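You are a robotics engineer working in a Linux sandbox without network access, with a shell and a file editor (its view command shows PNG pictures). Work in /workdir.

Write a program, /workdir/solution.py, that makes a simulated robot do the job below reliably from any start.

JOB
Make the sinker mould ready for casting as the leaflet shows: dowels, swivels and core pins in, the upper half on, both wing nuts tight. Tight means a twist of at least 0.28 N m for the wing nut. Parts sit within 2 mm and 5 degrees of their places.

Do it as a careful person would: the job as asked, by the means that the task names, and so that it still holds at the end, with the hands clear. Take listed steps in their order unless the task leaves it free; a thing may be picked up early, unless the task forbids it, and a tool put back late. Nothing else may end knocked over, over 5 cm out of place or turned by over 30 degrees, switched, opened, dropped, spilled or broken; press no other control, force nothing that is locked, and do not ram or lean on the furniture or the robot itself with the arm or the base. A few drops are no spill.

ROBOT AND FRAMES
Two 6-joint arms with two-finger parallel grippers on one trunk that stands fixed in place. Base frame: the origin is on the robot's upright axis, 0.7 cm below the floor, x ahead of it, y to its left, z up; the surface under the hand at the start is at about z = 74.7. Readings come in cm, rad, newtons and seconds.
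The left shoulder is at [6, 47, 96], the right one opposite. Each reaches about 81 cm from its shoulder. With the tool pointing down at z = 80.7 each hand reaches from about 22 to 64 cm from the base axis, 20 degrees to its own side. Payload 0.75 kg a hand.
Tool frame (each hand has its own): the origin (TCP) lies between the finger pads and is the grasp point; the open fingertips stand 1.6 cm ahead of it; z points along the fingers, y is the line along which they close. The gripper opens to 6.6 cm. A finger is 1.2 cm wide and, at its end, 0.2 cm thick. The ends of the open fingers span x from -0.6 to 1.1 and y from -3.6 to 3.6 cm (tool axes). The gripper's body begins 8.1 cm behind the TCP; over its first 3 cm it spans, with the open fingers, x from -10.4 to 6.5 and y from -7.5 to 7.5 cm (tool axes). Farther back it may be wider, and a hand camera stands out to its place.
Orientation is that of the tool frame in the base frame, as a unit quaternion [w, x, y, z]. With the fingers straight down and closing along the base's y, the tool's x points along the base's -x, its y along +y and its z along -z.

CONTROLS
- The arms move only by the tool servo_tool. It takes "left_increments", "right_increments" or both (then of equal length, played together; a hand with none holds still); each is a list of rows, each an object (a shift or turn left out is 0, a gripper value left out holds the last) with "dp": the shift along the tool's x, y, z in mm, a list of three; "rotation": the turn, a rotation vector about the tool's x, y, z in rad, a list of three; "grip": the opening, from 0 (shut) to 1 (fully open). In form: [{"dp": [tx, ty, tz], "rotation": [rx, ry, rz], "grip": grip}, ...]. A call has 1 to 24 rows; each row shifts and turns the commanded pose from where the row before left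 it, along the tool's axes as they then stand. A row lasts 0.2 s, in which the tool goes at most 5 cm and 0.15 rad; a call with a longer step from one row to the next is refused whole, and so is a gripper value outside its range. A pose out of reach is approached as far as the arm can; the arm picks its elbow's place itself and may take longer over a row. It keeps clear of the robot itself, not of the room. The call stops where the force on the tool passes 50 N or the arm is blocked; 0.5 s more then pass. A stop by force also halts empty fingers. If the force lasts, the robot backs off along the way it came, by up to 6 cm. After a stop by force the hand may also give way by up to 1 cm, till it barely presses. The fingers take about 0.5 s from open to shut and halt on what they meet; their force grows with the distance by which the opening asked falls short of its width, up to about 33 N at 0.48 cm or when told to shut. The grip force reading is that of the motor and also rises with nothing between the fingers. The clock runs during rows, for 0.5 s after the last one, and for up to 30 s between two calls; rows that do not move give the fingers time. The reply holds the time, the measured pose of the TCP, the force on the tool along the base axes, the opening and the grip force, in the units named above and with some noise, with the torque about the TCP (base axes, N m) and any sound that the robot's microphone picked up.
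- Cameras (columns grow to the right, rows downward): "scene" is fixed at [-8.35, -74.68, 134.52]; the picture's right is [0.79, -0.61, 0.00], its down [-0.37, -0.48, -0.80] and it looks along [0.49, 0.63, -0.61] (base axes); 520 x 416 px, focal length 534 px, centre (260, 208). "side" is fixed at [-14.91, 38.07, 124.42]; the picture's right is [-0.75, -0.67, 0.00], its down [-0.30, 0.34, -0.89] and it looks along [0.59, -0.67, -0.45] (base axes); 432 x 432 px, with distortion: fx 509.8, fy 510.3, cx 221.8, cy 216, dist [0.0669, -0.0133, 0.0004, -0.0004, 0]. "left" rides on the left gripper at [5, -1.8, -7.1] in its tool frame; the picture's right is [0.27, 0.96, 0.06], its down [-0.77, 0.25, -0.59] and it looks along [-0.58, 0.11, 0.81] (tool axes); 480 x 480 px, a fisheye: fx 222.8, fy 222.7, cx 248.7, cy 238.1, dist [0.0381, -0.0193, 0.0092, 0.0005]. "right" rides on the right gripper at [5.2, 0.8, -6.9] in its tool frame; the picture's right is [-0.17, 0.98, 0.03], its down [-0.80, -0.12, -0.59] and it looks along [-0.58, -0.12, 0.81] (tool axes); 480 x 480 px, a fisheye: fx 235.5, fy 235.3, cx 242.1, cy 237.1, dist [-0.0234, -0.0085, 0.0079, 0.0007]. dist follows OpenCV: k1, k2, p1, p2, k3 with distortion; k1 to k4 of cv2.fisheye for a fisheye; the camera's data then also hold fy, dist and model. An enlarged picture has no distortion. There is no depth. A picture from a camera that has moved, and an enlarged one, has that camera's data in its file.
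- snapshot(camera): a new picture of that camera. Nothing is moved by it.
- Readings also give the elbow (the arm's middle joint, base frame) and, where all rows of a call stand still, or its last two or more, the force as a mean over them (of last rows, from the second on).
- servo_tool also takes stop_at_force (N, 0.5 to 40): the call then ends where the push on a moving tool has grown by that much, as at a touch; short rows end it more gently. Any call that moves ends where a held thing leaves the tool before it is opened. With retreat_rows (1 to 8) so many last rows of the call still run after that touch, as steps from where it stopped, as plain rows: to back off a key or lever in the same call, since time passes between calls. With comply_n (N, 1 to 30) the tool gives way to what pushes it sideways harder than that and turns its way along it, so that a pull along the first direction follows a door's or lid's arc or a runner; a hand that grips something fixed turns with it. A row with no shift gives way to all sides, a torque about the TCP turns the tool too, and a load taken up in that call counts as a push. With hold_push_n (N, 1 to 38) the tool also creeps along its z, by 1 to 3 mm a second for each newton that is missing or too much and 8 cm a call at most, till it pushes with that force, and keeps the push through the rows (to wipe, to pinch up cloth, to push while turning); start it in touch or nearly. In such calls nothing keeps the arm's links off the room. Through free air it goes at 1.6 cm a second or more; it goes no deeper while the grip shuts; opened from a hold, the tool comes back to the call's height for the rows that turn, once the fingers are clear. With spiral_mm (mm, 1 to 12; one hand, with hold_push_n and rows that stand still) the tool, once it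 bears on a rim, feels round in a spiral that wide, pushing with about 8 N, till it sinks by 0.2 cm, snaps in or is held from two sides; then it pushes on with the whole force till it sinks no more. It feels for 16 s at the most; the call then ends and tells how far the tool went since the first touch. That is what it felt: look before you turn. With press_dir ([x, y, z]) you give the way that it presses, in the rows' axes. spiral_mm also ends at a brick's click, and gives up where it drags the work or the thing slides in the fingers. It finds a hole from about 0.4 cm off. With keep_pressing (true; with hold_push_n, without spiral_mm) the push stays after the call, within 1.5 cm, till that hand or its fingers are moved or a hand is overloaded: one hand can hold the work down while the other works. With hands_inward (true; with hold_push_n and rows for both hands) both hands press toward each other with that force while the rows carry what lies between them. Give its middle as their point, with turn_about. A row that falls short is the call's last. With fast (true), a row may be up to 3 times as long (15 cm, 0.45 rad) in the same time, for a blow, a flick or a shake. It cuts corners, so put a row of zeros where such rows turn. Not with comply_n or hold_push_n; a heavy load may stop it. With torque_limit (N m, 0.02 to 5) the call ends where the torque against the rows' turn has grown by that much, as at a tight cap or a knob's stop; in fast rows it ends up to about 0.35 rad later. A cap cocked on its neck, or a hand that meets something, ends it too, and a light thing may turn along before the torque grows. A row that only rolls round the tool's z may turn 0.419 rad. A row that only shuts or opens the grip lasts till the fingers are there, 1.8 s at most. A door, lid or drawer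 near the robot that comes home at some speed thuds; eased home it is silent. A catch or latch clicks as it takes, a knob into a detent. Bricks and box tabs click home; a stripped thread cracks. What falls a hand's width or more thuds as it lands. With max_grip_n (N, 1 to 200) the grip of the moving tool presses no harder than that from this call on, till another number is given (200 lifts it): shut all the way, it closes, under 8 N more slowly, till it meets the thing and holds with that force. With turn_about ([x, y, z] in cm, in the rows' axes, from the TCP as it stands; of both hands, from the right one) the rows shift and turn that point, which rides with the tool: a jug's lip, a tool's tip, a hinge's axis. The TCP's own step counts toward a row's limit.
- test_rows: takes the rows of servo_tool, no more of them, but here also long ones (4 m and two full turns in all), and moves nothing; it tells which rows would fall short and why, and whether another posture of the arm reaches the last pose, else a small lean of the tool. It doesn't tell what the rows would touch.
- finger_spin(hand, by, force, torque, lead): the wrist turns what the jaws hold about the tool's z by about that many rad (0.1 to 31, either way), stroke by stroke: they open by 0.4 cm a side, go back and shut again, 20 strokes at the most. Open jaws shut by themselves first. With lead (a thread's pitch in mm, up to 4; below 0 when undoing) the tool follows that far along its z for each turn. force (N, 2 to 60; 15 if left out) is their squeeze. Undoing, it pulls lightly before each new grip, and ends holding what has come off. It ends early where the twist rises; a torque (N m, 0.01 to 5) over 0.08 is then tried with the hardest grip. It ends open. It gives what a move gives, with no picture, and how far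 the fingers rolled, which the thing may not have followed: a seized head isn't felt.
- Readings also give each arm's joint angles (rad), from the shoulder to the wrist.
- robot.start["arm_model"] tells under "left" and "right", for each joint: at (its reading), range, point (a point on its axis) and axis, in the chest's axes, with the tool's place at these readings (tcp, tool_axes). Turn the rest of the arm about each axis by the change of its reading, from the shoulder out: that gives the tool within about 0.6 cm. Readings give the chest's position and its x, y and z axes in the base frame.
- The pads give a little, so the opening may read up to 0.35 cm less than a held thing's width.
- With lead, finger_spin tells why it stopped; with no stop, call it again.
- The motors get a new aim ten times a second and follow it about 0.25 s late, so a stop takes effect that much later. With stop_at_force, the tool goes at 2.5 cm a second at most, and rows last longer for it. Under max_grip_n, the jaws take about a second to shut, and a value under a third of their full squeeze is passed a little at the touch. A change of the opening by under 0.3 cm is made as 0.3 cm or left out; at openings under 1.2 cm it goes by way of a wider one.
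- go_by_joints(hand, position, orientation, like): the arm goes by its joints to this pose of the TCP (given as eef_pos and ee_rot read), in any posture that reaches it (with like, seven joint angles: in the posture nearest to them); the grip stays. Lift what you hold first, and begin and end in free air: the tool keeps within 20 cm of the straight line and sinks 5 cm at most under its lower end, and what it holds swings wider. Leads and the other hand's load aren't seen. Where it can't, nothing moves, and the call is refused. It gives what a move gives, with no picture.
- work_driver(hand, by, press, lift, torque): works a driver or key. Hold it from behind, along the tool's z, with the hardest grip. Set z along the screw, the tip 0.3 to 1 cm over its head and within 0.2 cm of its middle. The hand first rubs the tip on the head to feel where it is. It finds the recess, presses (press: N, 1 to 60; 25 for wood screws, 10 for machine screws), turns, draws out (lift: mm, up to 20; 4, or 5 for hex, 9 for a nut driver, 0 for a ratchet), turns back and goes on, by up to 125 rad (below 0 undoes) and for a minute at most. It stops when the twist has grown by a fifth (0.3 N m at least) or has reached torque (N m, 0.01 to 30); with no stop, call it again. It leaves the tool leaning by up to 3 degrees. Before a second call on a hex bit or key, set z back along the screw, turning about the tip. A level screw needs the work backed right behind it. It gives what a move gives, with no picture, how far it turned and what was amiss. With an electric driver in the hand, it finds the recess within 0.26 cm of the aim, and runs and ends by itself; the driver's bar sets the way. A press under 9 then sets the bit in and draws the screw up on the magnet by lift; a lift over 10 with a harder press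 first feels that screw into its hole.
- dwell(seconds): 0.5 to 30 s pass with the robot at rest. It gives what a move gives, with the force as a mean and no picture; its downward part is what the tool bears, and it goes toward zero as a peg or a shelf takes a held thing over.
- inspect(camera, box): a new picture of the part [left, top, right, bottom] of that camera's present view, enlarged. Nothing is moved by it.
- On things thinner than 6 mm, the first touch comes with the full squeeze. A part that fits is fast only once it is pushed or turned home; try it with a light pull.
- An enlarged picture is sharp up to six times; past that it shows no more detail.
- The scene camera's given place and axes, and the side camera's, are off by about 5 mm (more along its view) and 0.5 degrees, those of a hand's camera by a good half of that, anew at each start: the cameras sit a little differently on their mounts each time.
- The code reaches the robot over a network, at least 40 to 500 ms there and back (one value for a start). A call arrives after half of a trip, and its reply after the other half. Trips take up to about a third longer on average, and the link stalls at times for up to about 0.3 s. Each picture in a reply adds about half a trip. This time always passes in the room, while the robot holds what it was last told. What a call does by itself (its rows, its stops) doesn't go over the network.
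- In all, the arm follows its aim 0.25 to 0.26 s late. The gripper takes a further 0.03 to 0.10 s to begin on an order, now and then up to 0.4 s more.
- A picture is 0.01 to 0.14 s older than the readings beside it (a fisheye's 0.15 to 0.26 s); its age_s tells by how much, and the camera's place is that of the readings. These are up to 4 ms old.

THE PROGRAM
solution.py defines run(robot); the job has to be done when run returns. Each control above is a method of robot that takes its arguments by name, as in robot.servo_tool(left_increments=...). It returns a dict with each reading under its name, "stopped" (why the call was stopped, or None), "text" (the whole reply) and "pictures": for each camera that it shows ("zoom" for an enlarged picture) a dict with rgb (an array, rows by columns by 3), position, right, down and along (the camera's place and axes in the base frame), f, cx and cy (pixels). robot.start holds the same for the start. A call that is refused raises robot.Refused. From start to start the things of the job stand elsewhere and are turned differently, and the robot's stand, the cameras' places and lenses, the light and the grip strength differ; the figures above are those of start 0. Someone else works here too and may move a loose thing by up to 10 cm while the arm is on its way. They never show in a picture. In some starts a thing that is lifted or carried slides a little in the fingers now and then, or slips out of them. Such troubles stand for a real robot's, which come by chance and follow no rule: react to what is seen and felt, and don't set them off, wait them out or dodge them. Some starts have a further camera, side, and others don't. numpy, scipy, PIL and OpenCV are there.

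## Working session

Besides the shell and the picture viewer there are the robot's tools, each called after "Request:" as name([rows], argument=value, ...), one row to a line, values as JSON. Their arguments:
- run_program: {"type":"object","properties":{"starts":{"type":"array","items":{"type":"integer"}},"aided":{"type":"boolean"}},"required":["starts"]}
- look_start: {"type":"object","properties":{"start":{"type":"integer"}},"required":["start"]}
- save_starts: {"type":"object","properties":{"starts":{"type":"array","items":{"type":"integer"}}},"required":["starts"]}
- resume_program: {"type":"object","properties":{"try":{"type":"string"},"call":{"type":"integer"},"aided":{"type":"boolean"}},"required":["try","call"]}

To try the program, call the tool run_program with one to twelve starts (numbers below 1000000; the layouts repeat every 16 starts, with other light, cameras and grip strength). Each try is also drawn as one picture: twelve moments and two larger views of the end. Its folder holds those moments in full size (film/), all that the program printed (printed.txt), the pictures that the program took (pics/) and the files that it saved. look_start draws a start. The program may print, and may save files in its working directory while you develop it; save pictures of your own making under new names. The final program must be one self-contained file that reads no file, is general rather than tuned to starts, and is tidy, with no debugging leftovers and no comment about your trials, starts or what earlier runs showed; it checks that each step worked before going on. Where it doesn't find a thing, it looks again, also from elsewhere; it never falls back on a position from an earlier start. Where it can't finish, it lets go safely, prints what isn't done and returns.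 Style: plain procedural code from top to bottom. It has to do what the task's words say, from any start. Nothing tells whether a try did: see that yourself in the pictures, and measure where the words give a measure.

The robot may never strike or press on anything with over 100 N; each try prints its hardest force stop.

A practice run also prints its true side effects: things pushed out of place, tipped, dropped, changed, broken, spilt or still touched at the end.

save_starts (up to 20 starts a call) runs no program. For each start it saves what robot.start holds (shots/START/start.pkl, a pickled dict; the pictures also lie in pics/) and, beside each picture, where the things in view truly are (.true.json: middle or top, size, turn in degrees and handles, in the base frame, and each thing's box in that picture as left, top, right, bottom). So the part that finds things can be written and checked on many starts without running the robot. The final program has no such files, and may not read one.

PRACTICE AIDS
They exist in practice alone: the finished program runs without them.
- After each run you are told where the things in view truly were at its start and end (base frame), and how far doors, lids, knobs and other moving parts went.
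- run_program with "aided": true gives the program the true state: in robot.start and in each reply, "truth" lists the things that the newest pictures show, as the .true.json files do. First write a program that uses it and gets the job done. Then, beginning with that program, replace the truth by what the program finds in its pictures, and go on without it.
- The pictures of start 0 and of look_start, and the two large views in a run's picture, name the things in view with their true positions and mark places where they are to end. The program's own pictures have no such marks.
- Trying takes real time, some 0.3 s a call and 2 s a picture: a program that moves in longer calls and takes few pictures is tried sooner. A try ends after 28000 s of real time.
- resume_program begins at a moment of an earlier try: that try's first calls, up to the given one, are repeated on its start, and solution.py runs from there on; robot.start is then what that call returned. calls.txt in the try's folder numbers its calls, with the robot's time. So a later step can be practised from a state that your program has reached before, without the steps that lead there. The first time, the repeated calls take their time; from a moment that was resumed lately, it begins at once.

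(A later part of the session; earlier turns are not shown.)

```bash
cd /workdir && wc -l src/*.py && cat src/a_head.py src/b_arm.py
```

```text
   89 src/a_head.py
  223 src/b_arm.py
  164 src/c_see.py
  153 src/d_shapes.py
   70 src/e_room.py
  149 src/f_calib.py
   76 src/g_kinds.py
  166 src/h_survey.py
  153 src/i_plan.py
  156 src/j_hands.py
  230 src/k_put.py
  127 src/l_main.py
 1756 total
"""Make the sinker mould ready for casting.

Lengths are in cm and poses are 4 x 4 matrices.  The working frame is that of the lower mould half, which is screwed
to the bench: origin in the middle of its top face, x along it, y to its back, z up.  Both arms calibrate themselves
by looking at it.  Shapes are given at their nominal size; world.size is the measured factor on all of them.
"""
from contextlib import suppress
from types import SimpleNamespace

import cv2
import numpy as np
from scipy.optimize import least_squares, linear_sum_assignment
from scipy.spatial.transform import Rotation

BENCH, PLATE, STUD_TOP, LID = -2.76, -2.2, 3.13, 1.8    # nominal heights of bench, base plate, studs and upper half
CLUTTER = 1.5                                           # how high other things on the bench are taken to be
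DOWEL_TOP = 1.6                                         # nominal height of a dowel that is home
JAW, TIP = 6.6, 1.6                                     # widest opening; the fingertips' place along the tool
FIRST_TURN, TIGHT = 1., .55                             # rad that start a wing nut on its thread; N m that it is given
RELAY = 1.3                                             # effort of putting a part down and taking it anew
UP = np.array([0., 0., 1.])

world = SimpleNamespace()
inv = np.linalg.inv
norm = np.linalg.norm


class Trouble(Exception):
    """A step did not work out, and may be tried again."""


class Stuck(Exception):
    """The job cannot go on."""


# ---------------------------------------------------------------- poses

def rot(vector):
    return Rotation.from_rotvec(vector).as_matrix()


def rotvec(matrix):
    return Rotation.from_matrix(matrix[..., :3, :3]).as_rotvec()


def frame(place=(0, 0, 0), turn=(0, 0, 0)):
    """Pose (or poses) from a place and a rotation vector."""
    place, turn = np.broadcast_arrays(np.asarray(place, float), np.asarray(turn, float))
    pose = np.zeros(place.shape[:-1] + (4, 4))
    pose[..., :3, :3], pose[..., :3, 3], pose[..., 3, 3] = rot(turn.copy()), place, 1
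    return pose


def spin(axis, angle):
    """Turn (or turns) about the x, y or z axis."""
    return frame(turn=np.multiply.outer(angle, np.eye(3)[axis]))


def raised(pose, height):
    return frame(UP * height) @ pose


def apply(pose, points):
    return np.asarray(points) @ pose[:3, :3].T + pose[:3, 3]


def unit(vector):
    return vector / (norm(vector, axis=-1, keepdims=True) + 1e-12)


def yaw_of(pose):
    return np.arctan2(pose[1, 0], pose[0, 0])


def offset(pose, goal):
    """Shift and turn, in outer axes, that take a pose to the goal."""
    return np.r_[goal[:3, 3] - pose[:3, 3], rotvec(goal[:3, :3] @ pose[:3, :3].T)]


def nudged(pose, change):
    out = frame(turn=change[3:]) @ pose
    out[:3, 3] = pose[:3, 3] + change[:3]
    return out


def grid(*axes):
    return np.stack(np.meshgrid(*axes, indexing='ij'), -1).reshape(-1, len(axes)).astype(float)


# ---------------------------------------------------------------- arms

SLACK = np.array([1.5, 12, 5.5, 2.3, 2.5, 2]) / 1000    # half the band in which friction holds each joint, rad
STIFFNESS = np.array([45, 280, 250, 130, 130, 10])      # N m per rad
JOINT_LOW = np.array([-2.9, -1.7, .52, -1.5, .35, -2.92])
JOINT_HIGH = np.array([2.9, 1.2, 2.6, 1.5, 2.12, 2.92])


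def read_pose(reply, hand):
    pose = frame(reply[hand + '_eef_pos'])
    pose[:3, :3] = Rotation.from_quat(np.roll(reply[hand + '_ee_rot'], -1)).as_matrix()
    return pose


def camera_pose(picture):
    pose = frame(picture['position'])
    pose[:3, :3] = rot(rotvec(np.array([picture['right'], picture['down'], picture['along']]).T))
    return pose


def make_arm(start, hand):
    model, lens = start['arm_model'][hand], start['pictures'][hand]
    shoulder, elbow, wrist = np.array(model['point'])[[1, 3, 5]]
    outward = np.cross(model['axis'][1], UP)
    arm = SimpleNamespace(
        hand=hand, sign=np.sign(model['axis'][0][2]), shoulder=shoulder + start['chest position'],
        links=(norm(elbow - shoulder), norm(wrist - elbow), norm(model['tcp'] - wrist)),
        crank=np.arctan2((elbow - shoulder) @ outward, (elbow - shoulder)[2]) - model['at'][1],
        lens=lens, mount=inv(read_pose(start, hand)) @ camera_pose(lens),
        zero=np.zeros(6), base=np.eye(4), mount_error=np.eye(4), sightings=[], heading=np.zeros(6), opening=JAW,
        lead=np.zeros(6), tare=0., held=None, focus=np.eye(4))
    arm.aim = joints_for(arm, read_pose(start, hand))
    return arm


def forward(arm, joints):
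    """Tool pose (or poses) in the robot's base frame."""
    q = np.moveaxis(joints, -1, 0)
    upper, fore, tool = (frame(UP * length) for length in arm.links)
    return (frame(arm.shoulder) @ spin(2, arm.sign * q[0]) @ spin(1, q[1] + arm.crank) @ upper
            @ spin(1, q[2] - arm.crank) @ fore @ spin(2, arm.sign * q[3]) @ spin(1, q[4])
            @ spin(2, arm.sign * q[5]) @ tool)


def joints_for(arm, pose):
    """Joint angles for a tool pose (or poses) in the base frame; the arm is straight where it is too short."""
    upper, fore, tool = arm.links
    wrist = pose[..., :3, 3] - tool * pose[..., :3, 2] - arm.shoulder
    swing = np.arctan2(wrist[..., 1], wrist[..., 0])
    bend = np.arccos(np.clip(((wrist ** 2).sum(-1) - upper ** 2 - fore ** 2) / (2 * upper * fore), -1, 1))
    lean = (np.arctan2(norm(wrist[..., :2], axis=-1), wrist[..., 2])
            - np.arctan2(fore * np.sin(bend), upper + fore * np.cos(bend)))
    rest = spin(1, -lean - bend) @ spin(2, -swing) @ pose
    return np.stack([arm.sign * swing, lean - arm.crank, bend + arm.crank,
                     arm.sign * np.arctan2(rest[..., 1, 2], rest[..., 0, 2]), np.arccos(np.clip(rest[..., 2, 2], -1, 1)),
                     arm.sign * np.arctan2(rest[..., 2, 1], -rest[..., 2, 0])], -1)


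def tool_at(arm, joints):
    """True tool pose at these joint readings."""
    return arm.base @ forward(arm, joints + arm.zero)


def solve(arm, pose):
    """Joint readings at which the tool truly has this pose."""
    return joints_for(arm, inv(arm.base) @ pose) - arm.zero


def leeway(joints):
    """How far the joints are from their limits; below zero is out of reach."""
    return np.minimum(joints - JOINT_LOW, JOINT_HIGH - joints).min(-1)


def joints_now(arm):
    return np.delete(world.reply[arm.hand + '_joint angles'], 2)


def correction(arm):
    """Takes poses as the robot reads them to true ones."""
    return tool_at(arm, joints_now(arm)) @ inv(forward(arm, joints_now(arm)))


def tool_now(arm):
    return correction(arm) @ read_pose(world.reply, arm.hand)


def held_pose(arm):
    return tool_now(arm) @ arm.focus


def gap_now(arm):
    return world.reply[arm.hand + '_finger_gap']


def bearing(arm):
    """The upward force on the tool."""
    return world.reply[arm.hand + '_wrist_force'][2] - arm.tare


def jacobian(arm, focus):
    joints = joints_now(arm)
    here = tool_at(arm, joints) @ focus
    return np.array([offset(here, there) for there in tool_at(arm, joints + 1e-4 * np.eye(6)) @ focus]).T / 1e-4


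def play(arm, aims, may_stall=False, **options):
    """Command one set of joint angles a row.  Tells whether the robot stopped short in a harmless way."""
    for first in range(0, len(aims), 24):
        path = np.vstack([arm.aim, aims[first:first + 24]])
        poses = forward(arm, path)
        rows = [{'dp': (step[:3, 3] * 10).tolist(), 'rotation': rotvec(step).tolist(), 'grip': arm.opening / JAW}
                for step in inv(poses[:-1]) @ poses[1:]]
        world.reply = world.robot.servo_tool(**{arm.hand + '_increments': rows}, **options)
        arm.aim, reason = path[-1], world.reply['stopped'] or ''
        if reason or 'out of reach' in world.reply['text']: print('STOP', reason, [l for l in world.reply['text'].split('\n') if 'reach' in l])  #DEV
        if reason:
            arm.aim, arm.heading, arm.lead = joints_now(arm), np.zeros(6), np.zeros(6)
            if ('blocked' in reason or 'limit' in reason) and not may_stall or 'left the tool' in reason and arm.held:
                raise Trouble(reason)
            return True
    return False


def follow(arm, way, pace=3.5, rest=0, **options):
    """Move the joints through the readings in `way`, with a soft start and end.  A joint is commanded ahead by its
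    friction while it is to move, and to the middle of its friction band while it is to stand.  What it trails by
    beyond that is noted whenever the tool is in free air."""
    way = np.vstack([joints_now(arm), way])
    fine = np.vstack([way[0]] + [np.linspace(a, b, 9)[1:] for a, b in zip(way, way[1:])])
    poses = forward(arm, fine + arm.lead)
    steps = inv(poses[:-1]) @ poses[1:]
    rows = np.r_[0, np.cumsum(np.maximum(norm(steps[:, :3, 3], axis=1) / pace, norm(rotvec(steps), axis=1) / .1))]
    speed = np.r_[.4, np.ones(int(rows[-1] + .2)), .4] if rows[-1] > .4 else np.ones(1)
    marks = np.cumsum(speed) / speed.sum() * rows[-1]
    joints = np.array([np.interp(marks, rows, column) for column in fine.T]).T
    headings = np.clip(np.diff(joints, axis=0, prepend=way[:1]) / 1e-3, -1, 1)
    aims, arm.heading = joints + arm.lead + headings * SLACK, headings[-1]
    stopped = play(arm, np.r_[aims, aims[[-1] * rest]], **options)
    if abs(bearing(arm)) < 3.5 or tool_now(arm)[2, 3] > 8:
        arm.lead = arm.aim - joints_now(arm) - arm.heading * SLACK
    return stopped


def glide(arm, goal, pace=1.5, rest=0, **options):
    """Move the tool in a straight line, as far as the joints go."""
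    here = tool_now(arm)
    way = np.array([solve(arm, nudged(here, offset(here, goal) * part)) for part in np.linspace(0, 1, 7)])
    return follow(arm, np.clip(way[1:] + joints_now(arm) - way[0], JOINT_LOW - .07, JOINT_HIGH + .05), pace, rest, **options)


def nudge(arm, error, allowed, focus):
    """Work off a small error of the pose with the wrist, and with no more of the sticky big joints than needed."""
    slope, wanted, weights = jacobian(arm, focus) / allowed[:, None], error / allowed, np.array([8, 8, 1, 1, 1, 1])
    for free in sorted(grid(*[[0, 1]] * 3, *[[1]] * 3), key=sum):
        change = np.linalg.lstsq(slope * free * weights[:, None], wanted * weights, rcond=1e-9)[0]
        if abs(wanted - slope @ change).max() < .9:
            break
    follow(arm, np.maximum(joints_now(arm) + .7 * change, JOINT_LOW - .1))


def settle(arm, goal, across, height, tilt=.02, yaw=.02, focus=np.eye(4), tries=14):
    """Correct the pose of `focus`, a frame that rides with the tool, until it is this near the goal; `across` may be
    given for x and y apart.  A tool that bears on something goes no lower."""
    allowed = np.r_[across * np.ones(2), height, tilt, tilt, yaw]
    for attempt in range(tries):
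        error = offset(tool_now(arm) @ focus, goal)
        if bearing(arm) > 7:
            error[2] = max(error[2], .08 * (bearing(arm) - 7))
        print('   settle', error[:3], np.degrees(error[3:]).round(1), bearing(arm))  #DEV
        if max(norm((error / allowed)[:2]), *abs(error / allowed)) < 1 + .05 * attempt:
            return True
        if bearing(arm) > 4 and -height < error[2] < 0:
            error[2] = .03
        nudge(arm, error, allowed, focus)
    return False


def give(arm, force, focus):
    """How far the joints have to be commanded on for `focus` to push with this force (or forces)."""
    return force @ jacobian(arm, focus)[:3] / 100 / STIFFNESS


def press(arm, goal, force, focus):
    """Aim `focus` at the goal and press it straight down.  Gives its pose; the push stays on."""
    joints = joints_now(arm) + solve(arm, goal @ inv(focus)) - solve(arm, tool_now(arm)) + arm.lead
    extra = give(arm, -force * UP, focus)
    aim = np.minimum(joints + extra + np.clip(extra, -SLACK, SLACK), JOINT_HIGH + arm.lead + .015)
    play(arm, np.linspace(arm.aim, aim, 4 + int(abs(force - bearing(arm)) / 3))[1:], may_stall=True)
    print('   press', force, offset(goal, tool_now(arm) @ focus)[:3], (tool_now(arm) @ focus)[2, 3].round(3), world.reply[arm.hand + '_wrist_force'])  #DEV
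    return tool_now(arm) @ focus


def sway(arm, force, focus):
    """Add a level push to and fro to the one that is on, so that what is pressed does not wedge."""
    pushes = np.outer(force * np.sin(np.linspace(0, 2 * np.pi, 25)[1:]), unit(outward(arm, tool_now(arm)[:3, 3])))
    print('   sway', (tool_now(arm) @ focus)[:3, 3], world.reply[arm.hand + '_wrist_force'])  #DEV
    return play(arm, arm.aim + give(arm, pushes, focus), may_stall=True)


def ease(arm):
    """Take off any push."""
    arm.heading = np.zeros(6)
    play(arm, np.linspace(arm.aim, joints_now(arm) + arm.lead, 5)[1:])


def rub(arm, goals, force, focus, pace=.12):
    """Take `focus` through these poses while it presses down."""
    way = joints_now(arm) + solve(arm, goals @ inv(focus)) - solve(arm, tool_now(arm))
    follow(arm, np.minimum(way + give(arm, -force * UP, focus), JOINT_HIGH), pace)
    print('   rub', offset(goals[-1], tool_now(arm) @ focus), (tool_now(arm) @ focus)[2, 3].round(3), world.reply[arm.hand + '_wrist_force'])  #DEV


def roll(arm, angle, pace=.4, **options):
    """Turn the tool about its z, with the last joint alone."""
    parts = np.linspace(0, 1, 2 + int(abs(angle) / pace))[1:]
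    return play(arm, arm.aim + np.outer(parts, [0, 0, 0, 0, 0, arm.sign * angle]), **options)


def set_jaws(arm, opening):
    arm.opening = float(np.clip(opening, 0, JAW))
    play(arm, arm.aim[None])
```

```bash
cd /workdir && cat src/j_hands.py src/k_put.py
```

```text
# ---------------------------------------------------------------- taking a part and carrying it

def backed(tool, distance):
    """The tool pose drawn back upward, in the plane of its pads."""
    return frame(unit(UP - tool[:3, 1] * tool[2, 1]) * distance) @ tool


def lift(arm, height):
    goal = backed(tool_now(arm), height)
    for _ in range(3):
        if tool_now(arm)[2, 3] < goal[2, 3] - .3 * height:
            glide(arm, goal, rest=1)


def heave(arm, way, height):
    """Raise the upper half until the tool is this high.  The stretched arm can hold and lower it but not lift it, so it
    is drawn nearer until it comes up."""
    start = tool_now(arm)[2, 3]
    arm.tare = -5 * world.size ** 3
    for attempt in range(14):
        arm.lead = np.array([0, -.024, -.008, 0, 0, 0])
        glide(arm, frame(.8 * UP + 1.5 * min(attempt, 1) * way) @ tool_now(arm), rest=1, may_stall=True)
        print('  heave', tool_now(arm)[2, 3] - start, height - start, arm.aim - joints_now(arm))  #DEV
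        if tool_now(arm)[2, 3] > start + (1.3 if attempt else .7):
            away = outward(arm, tool_now(arm)[:3, 3])
            high = frame(-np.clip(norm(away) / 2 - 20, 0, 4) * unit(away)) @ tool_now(arm)
            high[2, 3] = height
            glide(arm, high, rest=1, may_stall=True)
            if tool_now(arm)[2, 3] > .3 * start + .7 * height:
                return
    glide(arm, raised(tool_now(arm), start - tool_now(arm)[2, 3]), .5)
    raise Trouble('the upper half does not come up')


def grasp(part, leg):
    """Look at a part from close by and shut the fingers on it."""
    arm, kind, relation = leg.arm, part.kind, inv(part.pose) @ leg.start
    make_way(arm)
    arm.opening = JAW
    travel(arm, solve(arm, backed(leg.start, 5)), 1)
    there = still_there(arm, part, kind.detail, 1.5, 84, .45)
    if there:
        if norm(offset(leg.start, part.pose @ relation)[3:]) > .2:
            raise Trouble(f'the {kind.name} has turned')
        glide(arm, backed(part.pose @ relation, 2.4), rest=1)
        there = still_there(arm, part, kind.detail, .6, 4, .35)
    if not there:
        forget(part)
        raise Trouble(f'the {kind.name} is not where it was')
    tool = part.pose @ relation
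    set_jaws(arm, leg.opening)
    settle(arm, backed(tool, 2.2), .15, .5, .03, .03, tries=6)
    glide(arm, backed(tool, .1), 1)
    settle(arm, tool, .09, .08, tries=8)
    error = inv(tool) @ tool_now(arm)
    if norm(error[:3, 3]) < .5:
        set_jaws(arm, 0)
    print(' gripped', gap_now(arm), round(leg.width, 2), error[:3, 3], offset(tool, tool_now(arm)))  #DEV
    if arm.opening or not max(.05, leg.width - .4) < gap_now(arm) < leg.width + .3:
        world.failed.append(leg.start)
        raise Trouble(f'the fingers missed the {kind.name}')
    arm.held, arm.focus = part, inv(leg.hold @ frame(error[:3, 3] * [1, 0, 1], rotvec(error) * [0, 1, 0]))
    part.pose = tool @ inv(leg.hold)


def unhidden(arm, focus):
    """The outline of the held part, less what is behind the fingers."""
    def outline(eye):
        edge = arm.held.kind.detail(eye)
        rays = edge[:, None, :3] + unit(eye - edge[:, None, :3]) * np.arange(.1, 6, .15)[:, None]
        x, y, z = np.moveaxis(apply(focus, rays * world.size), -1, 0)
        depth, thick = TIP - z, abs(y) - gap_now(arm) / 2
        hidden = ((depth > 0) & (abs(x - .35 + .13 * depth) < .52 + .33 * depth)
                  & (thick > .08) & (thick < .2 + .47 * depth)).any(1)
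        return edge[:1] if hidden.all() else edge[~hidden]
    outline.__name__ = arm.held.kind.detail.__name__  #DEV
    return outline


def hold_in(view, arm, tool):
    """How a picture shows the part in the fingers, and how surely; it may have slid down in them or turned."""
    changes = grid([0, .25, .5, .8, -.2], [0, -.25, .25], [0, -.15, .15, -.3, .3], [0, -.15, .15, -.3, .3])
    changes = changes[(changes != 0).sum(1) < 3] * [1, 1, *[.2 if arm.held.kind is world.lid else 1] * 2]
    doubts = (changes != 0) @ [.05, .08, .08, .1] + abs(changes) @ [.1, 0, .2, .2] + .03 * (changes[:, 0] < 0)
    best, counts = (0., arm.focus), []
    for index in np.argsort(doubts):
        if best[0] < .94 - doubts[index]:
            down, aside, tilt, yaw = changes[index]
            guess = raised(tool @ nudged(arm.focus, np.array([aside, 0, 0, 0, tilt, yaw])), -down)
            outline = unhidden(arm, inv(tool) @ guess)
            pose, share = fit([view], outline, guess, [.08, .06, .06, .03, .06, .04], axes=tool)
            counts.append(in_view(view, trace(view, outline, pose)[1]).sum() + 1)
            if not index: world.share0 = share  #DEV
            best = max(best, (share * counts[-1] / counts[0] - doubts[index], inv(tool) @ pose), key=lambda option: option[0])
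    return best


def check_hold(arm):
    """Look how the part sits in the fingers."""
    kind = arm.held.kind
    if gap_now(arm) < .05:
        raise Trouble(f'the {kind.name} has slipped out')
    view = look(arm, corners(kind, held_pose(arm), .6), past_fingers=False)
    world.robot.note(guess=view.n, pose=held_pose(arm))  #DEV
    share, focus = hold_in(view, arm, tool_now(arm))
    print(' held', offset(arm.focus, focus), round(world.share0, 2), round(share, 2), gap_now(arm), 'w', offset(held_pose(arm), tool_now(arm) @ focus)[:3], tru(arm.held, tool_now(arm) @ focus, view))  #DEV
    world.robot.note(fit=view.n, outline=kind.detail.__name__, pose=tool_now(arm) @ focus, share=share + 1)  #DEV
    if share < .36:
        raise Trouble(f'the {kind.name} sits badly in the fingers')
    arm.focus = focus


def carry(arm, pose, pace=1.5):
    glide(arm, pose @ inv(arm.focus), pace)


def way_over(arm, pose):
    """Tool poses that take the held part to this pose, no higher than need be over what is on the bench.  For the
    heavy upper half, no stretch of the way is uphill."""
    heavy, heights = arm.held.kind is world.lid, np.arange(20, -5, -.5)
    poses = tool_at(arm, np.linspace(joints_now(arm), solve(arm, pose @ inv(arm.focus)), 33))
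    points = swept(poses, np.r_[hand(gap_now(arm), (0, 1.5, 3, 6)), apply(arm.focus, bulk(arm.held.kind))[::1 + heavy]])
    boxes = obstacles(arm, arm.held) + [box(np.eye(4), [-99, -99, -9], [99, 99, (BENCH + CLUTTER) * world.size])]
    room = distances(points[:, None] + (heights - poses[:, 2, 3:])[..., None, None] * UP, boxes).min(2)
    needed = heights[np.argmax(room < 1.2 + 1.3 * heavy, axis=1)] + .5
    needed[[0, -1]] = poses[[0, -1], 2, 3]
    apart = norm(poses[:, None, :2, 3] - poses[:, :2, 3], axis=2)
    needed = (needed - .6 * np.maximum(apart - 1.5, 0)).max(1)
    poses[:, 2, 3] = np.maximum.accumulate(needed[::-1])[::-1] if heavy else needed
    return np.r_[poses, [pose @ inv(arm.focus)]]


def convey(arm, pose):
    way = np.clip(solve(arm, way_over(arm, pose)), JOINT_LOW - .1, JOINT_HIGH + .05)
    print(' convey', tool_at(arm, way)[::3, 2, 3].round(1))  #DEV
    arm.aim, arm.lead = arm.aim - arm.lead, np.zeros(6)
    if follow(arm, way, 2, 1):
        raise Trouble(f'the {arm.held.kind.name} has met something')


def let_go(arm, wider):
    arm.held.pose, arm.held, arm.tare = held_pose(arm), None, 0.
    set_jaws(arm, gap_now(arm) + wider)
    lift(arm, 3.5)


def set_down(arm, pose):
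    """Lower the held part onto the bench."""
    part = arm.held
    carry(arm, raised(pose, .6))
    carry(arm, raised(pose, -.05), .3)
    settle(arm, raised(pose, -.03), .5, .08, .04, .1, arm.focus, 5)
    let_go(arm, 1.2)
    part.pose = frame(offset(pose, part.pose)[:3] * [1, 1, 0]) @ pose


# ---------------------------------------------------------------- putting each kind of part in its place

def leaning(arm, point, tip, bend):
    """A pose for `tip` at this point, with the tool leaning outward just enough to leave the elbow bent."""
    away = outward(arm, point)
    for tilt in np.radians(np.arange(4, 50, 2)):
        pose = frame(point) @ spin(2, np.arctan2(away[1], away[0])) @ spin(1, np.pi - tilt)
        if solve(arm, raised(pose, 2) @ inv(tip))[2] > bend and solve(arm, pose @ inv(tip))[1] < 1.85 - bend:
            break
    return pose


def at_height(goal, pose):
    return raised(goal, pose[2, 3] - goal[2, 3])


def feel_in(arm, goal, end, depth, force):
    """Sink the held part's `end` into a hole or onto a stud, to this depth or force.  Where it lands on the rim, lift
    it and try a little aside."""
    for aside in np.r_[np.zeros((2, 3)), ring(np.zeros(3), .13)[::4], ring(np.zeros(3), .22)[1::3]]:
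        aim, focus = frame(aside) @ goal, arm.focus @ end
        glide(arm, raised(aim, .6) @ inv(focus))
        settle(arm, raised(aim, .3), .07, .2, .02, .1, focus)
        glide(arm, raised(aim, -.1) @ inv(focus), .4)
        for height in (-.15, -.45):
            settle(arm, raised(aim, height), .07, .12, .03, .1, focus, 4)
        for push in range(4, force + 4, 3):
            sunk = goal[2, 3] - (tool_now(arm) @ focus)[2, 3]
            if sunk > depth or push > force or bearing(arm) > (force if sunk > .15 else 13):
                break
            press(arm, raised(aim, -sunk - .1), push, focus)
        if sunk > .24:
            return
        ease(arm)
        lift(arm, 2.2)
        check_hold(arm)
    raise Trouble(f'the {arm.held.kind.name} does not go in')


def push_down(arm, top):
    """Push a dowel down with the shut fingertips until it sinks no more, unless they slide off it."""
    tip = frame([.5, 0, TIP])
    aim = leaning(arm, top, tip, .82)
    arm.opening = 0
    travel(arm, solve(arm, raised(aim, 1.5) @ inv(tip)))
    glide(arm, raised(aim, .6) @ inv(tip))
    settle(arm, raised(aim, .5), .09, .25, .03, .1, tip)
    glide(arm, raised(aim, -.1) @ inv(tip), .4)
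    force = 8
    for _ in range(12):
        before = tool_now(arm) @ tip
        now = press(arm, raised(at_height(aim, before), -.05), force, tip)
        if norm(offset(now, aim)[:2]) > .5 or not 1.1 < now[2, 3] < top[2] + .6:
            break
        if bearing(arm) > 27:
            firm = bearing(arm) > 35
            if sway(arm, 7, tip) or firm and (tool_now(arm) @ tip)[2, 3] > before[2, 3] - .05:
                break
        force = min(force + np.clip(.5 * (38 - bearing(arm)), -2, 12 if force < 28 else 3), 46)
    ease(arm)
    lift(arm, 3)


def put_dowel(arm, goal):
    """Start a dowel in its hole with the fingers round it."""
    feel_in(arm, goal, frame(-UP * 1.5 * world.size * np.sign(goal[2, 2])), .9, 20)
    ease(arm)
    let_go(arm, 1)


def dowel_top(arm, hole, slants):
    """Look from above and from the side where the top of a dowel stands over its hole; None if none shows."""
    views, half = [side_view(arm, grid([-1, 1], [-1, 1], [0, 3]) + hole, slanted) for slanted in slants], 1.5 * world.size * UP
    first, _ = spot(views[0], dowel_top_outline, [frame(hole + .5 * UP)], .55, .05, [.2, .2, .01, .01, .01, .01])
    tops = [cast(views[0], apply(first, half), height) for height in np.arange(1.4, 3, .15)]
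    pose, share = max((fit(views, dowel_top_outline, frame(top, np.cross(UP, unit(top - hole))) @ frame(-half),
                           [.1, .1, .3, .04, .04, .01]) for top in tops), key=lambda found: found[1])
    print(' top', apply(pose, half) - hole, round(share, 2), (apply(pose, half)[2] - DOWEL_TOP * world.size).round(2), tru(SimpleNamespace(kind=world.dowel), pose, views[1]))  #DEV
    return apply(pose, half) if share > .45 else None


def drive_home(arm, part, seat):
    """Push a dowel that stands in its hole until it is seen to be home."""
    for attempt in range(5):
        tops = (dowel_top(arm, seat[:3, 3], slants) for slants in ((.1, .8), (.25, .65), (0, .5)))
        top = next((top for top in tops if top is not None), None)
        if top is None:
            forget(part)
            break
        if attempt and top[2] < DOWEL_TOP * world.size + .08 + .02 * attempt:
            return True
        push_down(arm, top)
    raise Trouble('the dowel is not home')


def lay_in(arm, goal):
    """Lay a swivel or a core pin into its groove, as deep as the fingers may go.  A swivel has to be right over the
    groove, or it rolls off its edge.  A pin comes down with its handle well in front of the mould."""
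    front = np.array([0, -1., 0]) * (arm.held.kind is world.pin)
    ahead, aim, boxes = frame(.33 * front) @ goal, frame(.05 * front) @ goal, obstacles(arm, arm.held)
    for _ in range(4):
        tips = apply(aim @ inv(arm.focus), hand(gap_now(arm) + .2, (0, .5, 1), 3))
        drop = next((height for height in np.arange(0, .5, .04) if distances(tips + UP * height, boxes).min() > .03), .5)
        carry(arm, raised(ahead, 1.1))
        settle(arm, raised(ahead, .85), .07, .15, .02, .012, arm.focus)
        carry(arm, raised(ahead, .6 * drop + .1), .4)
        if settle(arm, raised(aim, .06 + drop), .055 if front.any() else (.028, .07), .1, .03, .015, arm.focus):
            print(' release', offset(goal, held_pose(arm)), drop)  #DEV
            return let_go(arm, .7)
        ease(arm)
        lift(arm, 2.5)
        check_hold(arm)
    raise Trouble(f'the {arm.held.kind.name} does not go into its groove')


def sits(arm, part, seat):
    """Look whether a swivel or a core pin sits in its groove.  One that is not to be seen near it is forgotten."""
    kind = part.kind
    part.pose = min(part.pose @ kind.turns, key=lambda pose: norm(rotvec(pose)))
    if not pinpoint(arm, part):
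        forget(part)
        raise Trouble(f'the {kind.name} is not in its groove')
    error = offset(seat, part.pose) * [1, 1, .7, 1, .6 * (kind is world.swivel), 1]
    print(' sits', kind.name, offset(seat, part.pose))  #DEV
    aside = abs(corners(kind, part.pose) - corners(kind, seat))[:, 0].max()
    return aside < .22 and norm(error[:3]) < .16 and norm(error[3:]) < .08


def put_lid(arm, goal):
    """Lower the upper half over studs and dowels.  Where it comes to rest on them, rub it to and fro until it drops."""
    top = STUD_TOP * world.size
    arm.tare += bearing(arm)
    carry(arm, raised(goal, top + .8))
    check_hold(arm)
    settle(arm, raised(goal, top + .3), .07, .25, .008, .005, arm.focus, 8)
    rubs = 0
    for _ in range(30):
        height = held_pose(arm)[2, 3]
        carry(arm, raised(goal, height - .5), .3)
        print('  down', offset(goal, held_pose(arm)), F(arm))  #DEV
        if bearing(arm) > 3.5 and held_pose(arm)[2, 3] > height - .25:
            height = held_pose(arm)[2, 3]
            if height < .25 or height < .8 and rubs > 8:
                break
            stroke = apply(spin(2, np.pi / 2 * rubs + np.pi / 4 * (rubs // 2)), [.3 + .02 * rubs, 0, 0])
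            rub(arm, frame(np.outer([1, -1, 1, -1, 0], stroke)) @ raised(goal, height), 3, arm.focus)
            check_hold(arm)
            rubs += 1
    ease(arm)
    let_go(arm, 1.5)


def closed(arm, part, seat):
    """Look whether the upper half is down on the lower one."""
    go_look(arm, UP, 26, .6)
    part.pose, share = fit([look(arm, corners(world.lid, seat, 1))], lid_outline, part.pose, [.1, .1, .3, .05, .05, .02])
    print(' lid', offset(seat, part.pose), round(share, 2))  #DEV
    if share < .6 or part.pose[2, 3] > .2:
        raise Trouble('the upper half is not down')
    return True


def put_nut(arm, goal):
    """Set a wing nut on its stud and start it on the thread."""
    feel_in(arm, goal, np.eye(4), .45, 8)
    turn = at_height(goal, held_pose(arm)) @ spin(2, -np.linspace(0, 2 * FIRST_TURN, 17))
    efforts = effort(arm, arm.held, raised(turn, .4) @ inv(arm.focus), np.full(17, gap_now(arm) + .6))
    rub(arm, turn[:max(8, np.minimum.accumulate(efforts < 2).sum())], 2, arm.focus, 1)
    ease(arm)
    let_go(arm, 1)


def see_nut(arm, part, stud):
    """Look how a wing nut stands on its stud."""
    place = [*stud[:2], part.pose[2, 3]]
    view = look(arm, grid([-2.2, 2.2], [-2.2, 2.2], [-.5, 2.3]) + place)
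    pose, share = spot(view, nut_outline, frame(place) @ headings(180, 6), .4, .08, [.06, .06, .3, .01, .01, .2])
    print(' nut', pose[:3, 3] - [*stud[:2], 0], round(np.degrees(yaw_of(pose))), round(share, 2))  #DEV
    if share > .45:
        part.pose = frame([*stud[:2], max((pose[2, 3] + place[2]) / 2, LID * world.size)], UP * yaw_of(pose))
    return share > .45


def twist_now(arm, stud):
    """The torque with which the hand turns about this stud, clockwise from above."""
    force, moment = (arm.base[:3, :3] @ world.reply[arm.hand + name] for name in ('_wrist_force', '_moment'))
    return (moment + np.cross(tool_now(arm)[:3, 3] - stud, force) / 100)[2]


def tighten(arm, part, seat):
    """Run a wing nut down, half a turn a stroke, with the jaws loosely astride its wings, so that the tool may lean.
    Tells whether it came tight, rather than spinning on top of the thread."""
    stud, hub = seat[:3, 3], frame([0, 0, TIP - .4])
    aim = leaning(arm, stud + UP, hub, .65)

    def posture(height):
        joints = solve(arm, raised(aim, part.pose[2, 3] + 1.1 * world.size + height - aim[2, 3]) @ inv(hub))
        return np.r_[joints[:5], joints_now(arm)[5]]

    make_way(arm)
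    arm.opening = 2.15 * world.size
    travel(arm, posture(2.6), 1)
    for stroke in range(30):
        if not see_nut(arm, part, stud):
            roll(arm, -np.sign(arm.sign * joints_now(arm)[5]))
            if not see_nut(arm, part, stud):
                forget(part)
                raise Trouble('the wing nut is not on its stud')
        if stroke > 6 and part.pose[2, 3] > stud[2] - .6:
            return False
        wing, angle = tool_now(arm)[:3, :3].T @ part.pose[:3, 0], arm.sign * joints_now(arm)[5]
        start = (angle + np.arctan2(wing[1], wing[0]) + 2.9) % np.pi - 2.9
        roll(arm, start - angle)
        follow(arm, np.array([posture(1.3), posture(0)]), 1)
        settle(arm, tool_at(arm, posture(0)) @ hub, .25, .22, .05, .2, hub, 5)
        resists = roll(arm, 2.9 - start, torque_limit=.2) or twist_now(arm, stud) > .2
        print('  rolled', round(start, 2), joints_now(arm)[5], offset(tool_at(arm, posture(0)) @ hub, tool_now(arm) @ hub)[:3], F(arm), gap_now(arm))  #DEV
        while resists and twist_now(arm, stud) < TIGHT and arm.sign * arm.aim[5] < 2.85:
            roll(arm, .15, .05)
            print('  twist', joints_now(arm)[5], offset(tool_at(arm, posture(0)) @ hub, tool_now(arm) @ hub)[:3], F(arm), round(twist_now(arm, stud), 2), gap_now(arm))  #DEV
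        tight = twist_now(arm, stud) >= TIGHT
        if roll(arm, -.7):
            roll(arm, -.2)
        follow(arm, np.array([posture(1.3), posture(2.6)]), 1.5, 1)
        if tight and part.pose[2, 3] < LID * world.size + .25:
            return True
        part.pose[2, 3] -= .06
    raise Trouble('the wing nut does not come tight')
```

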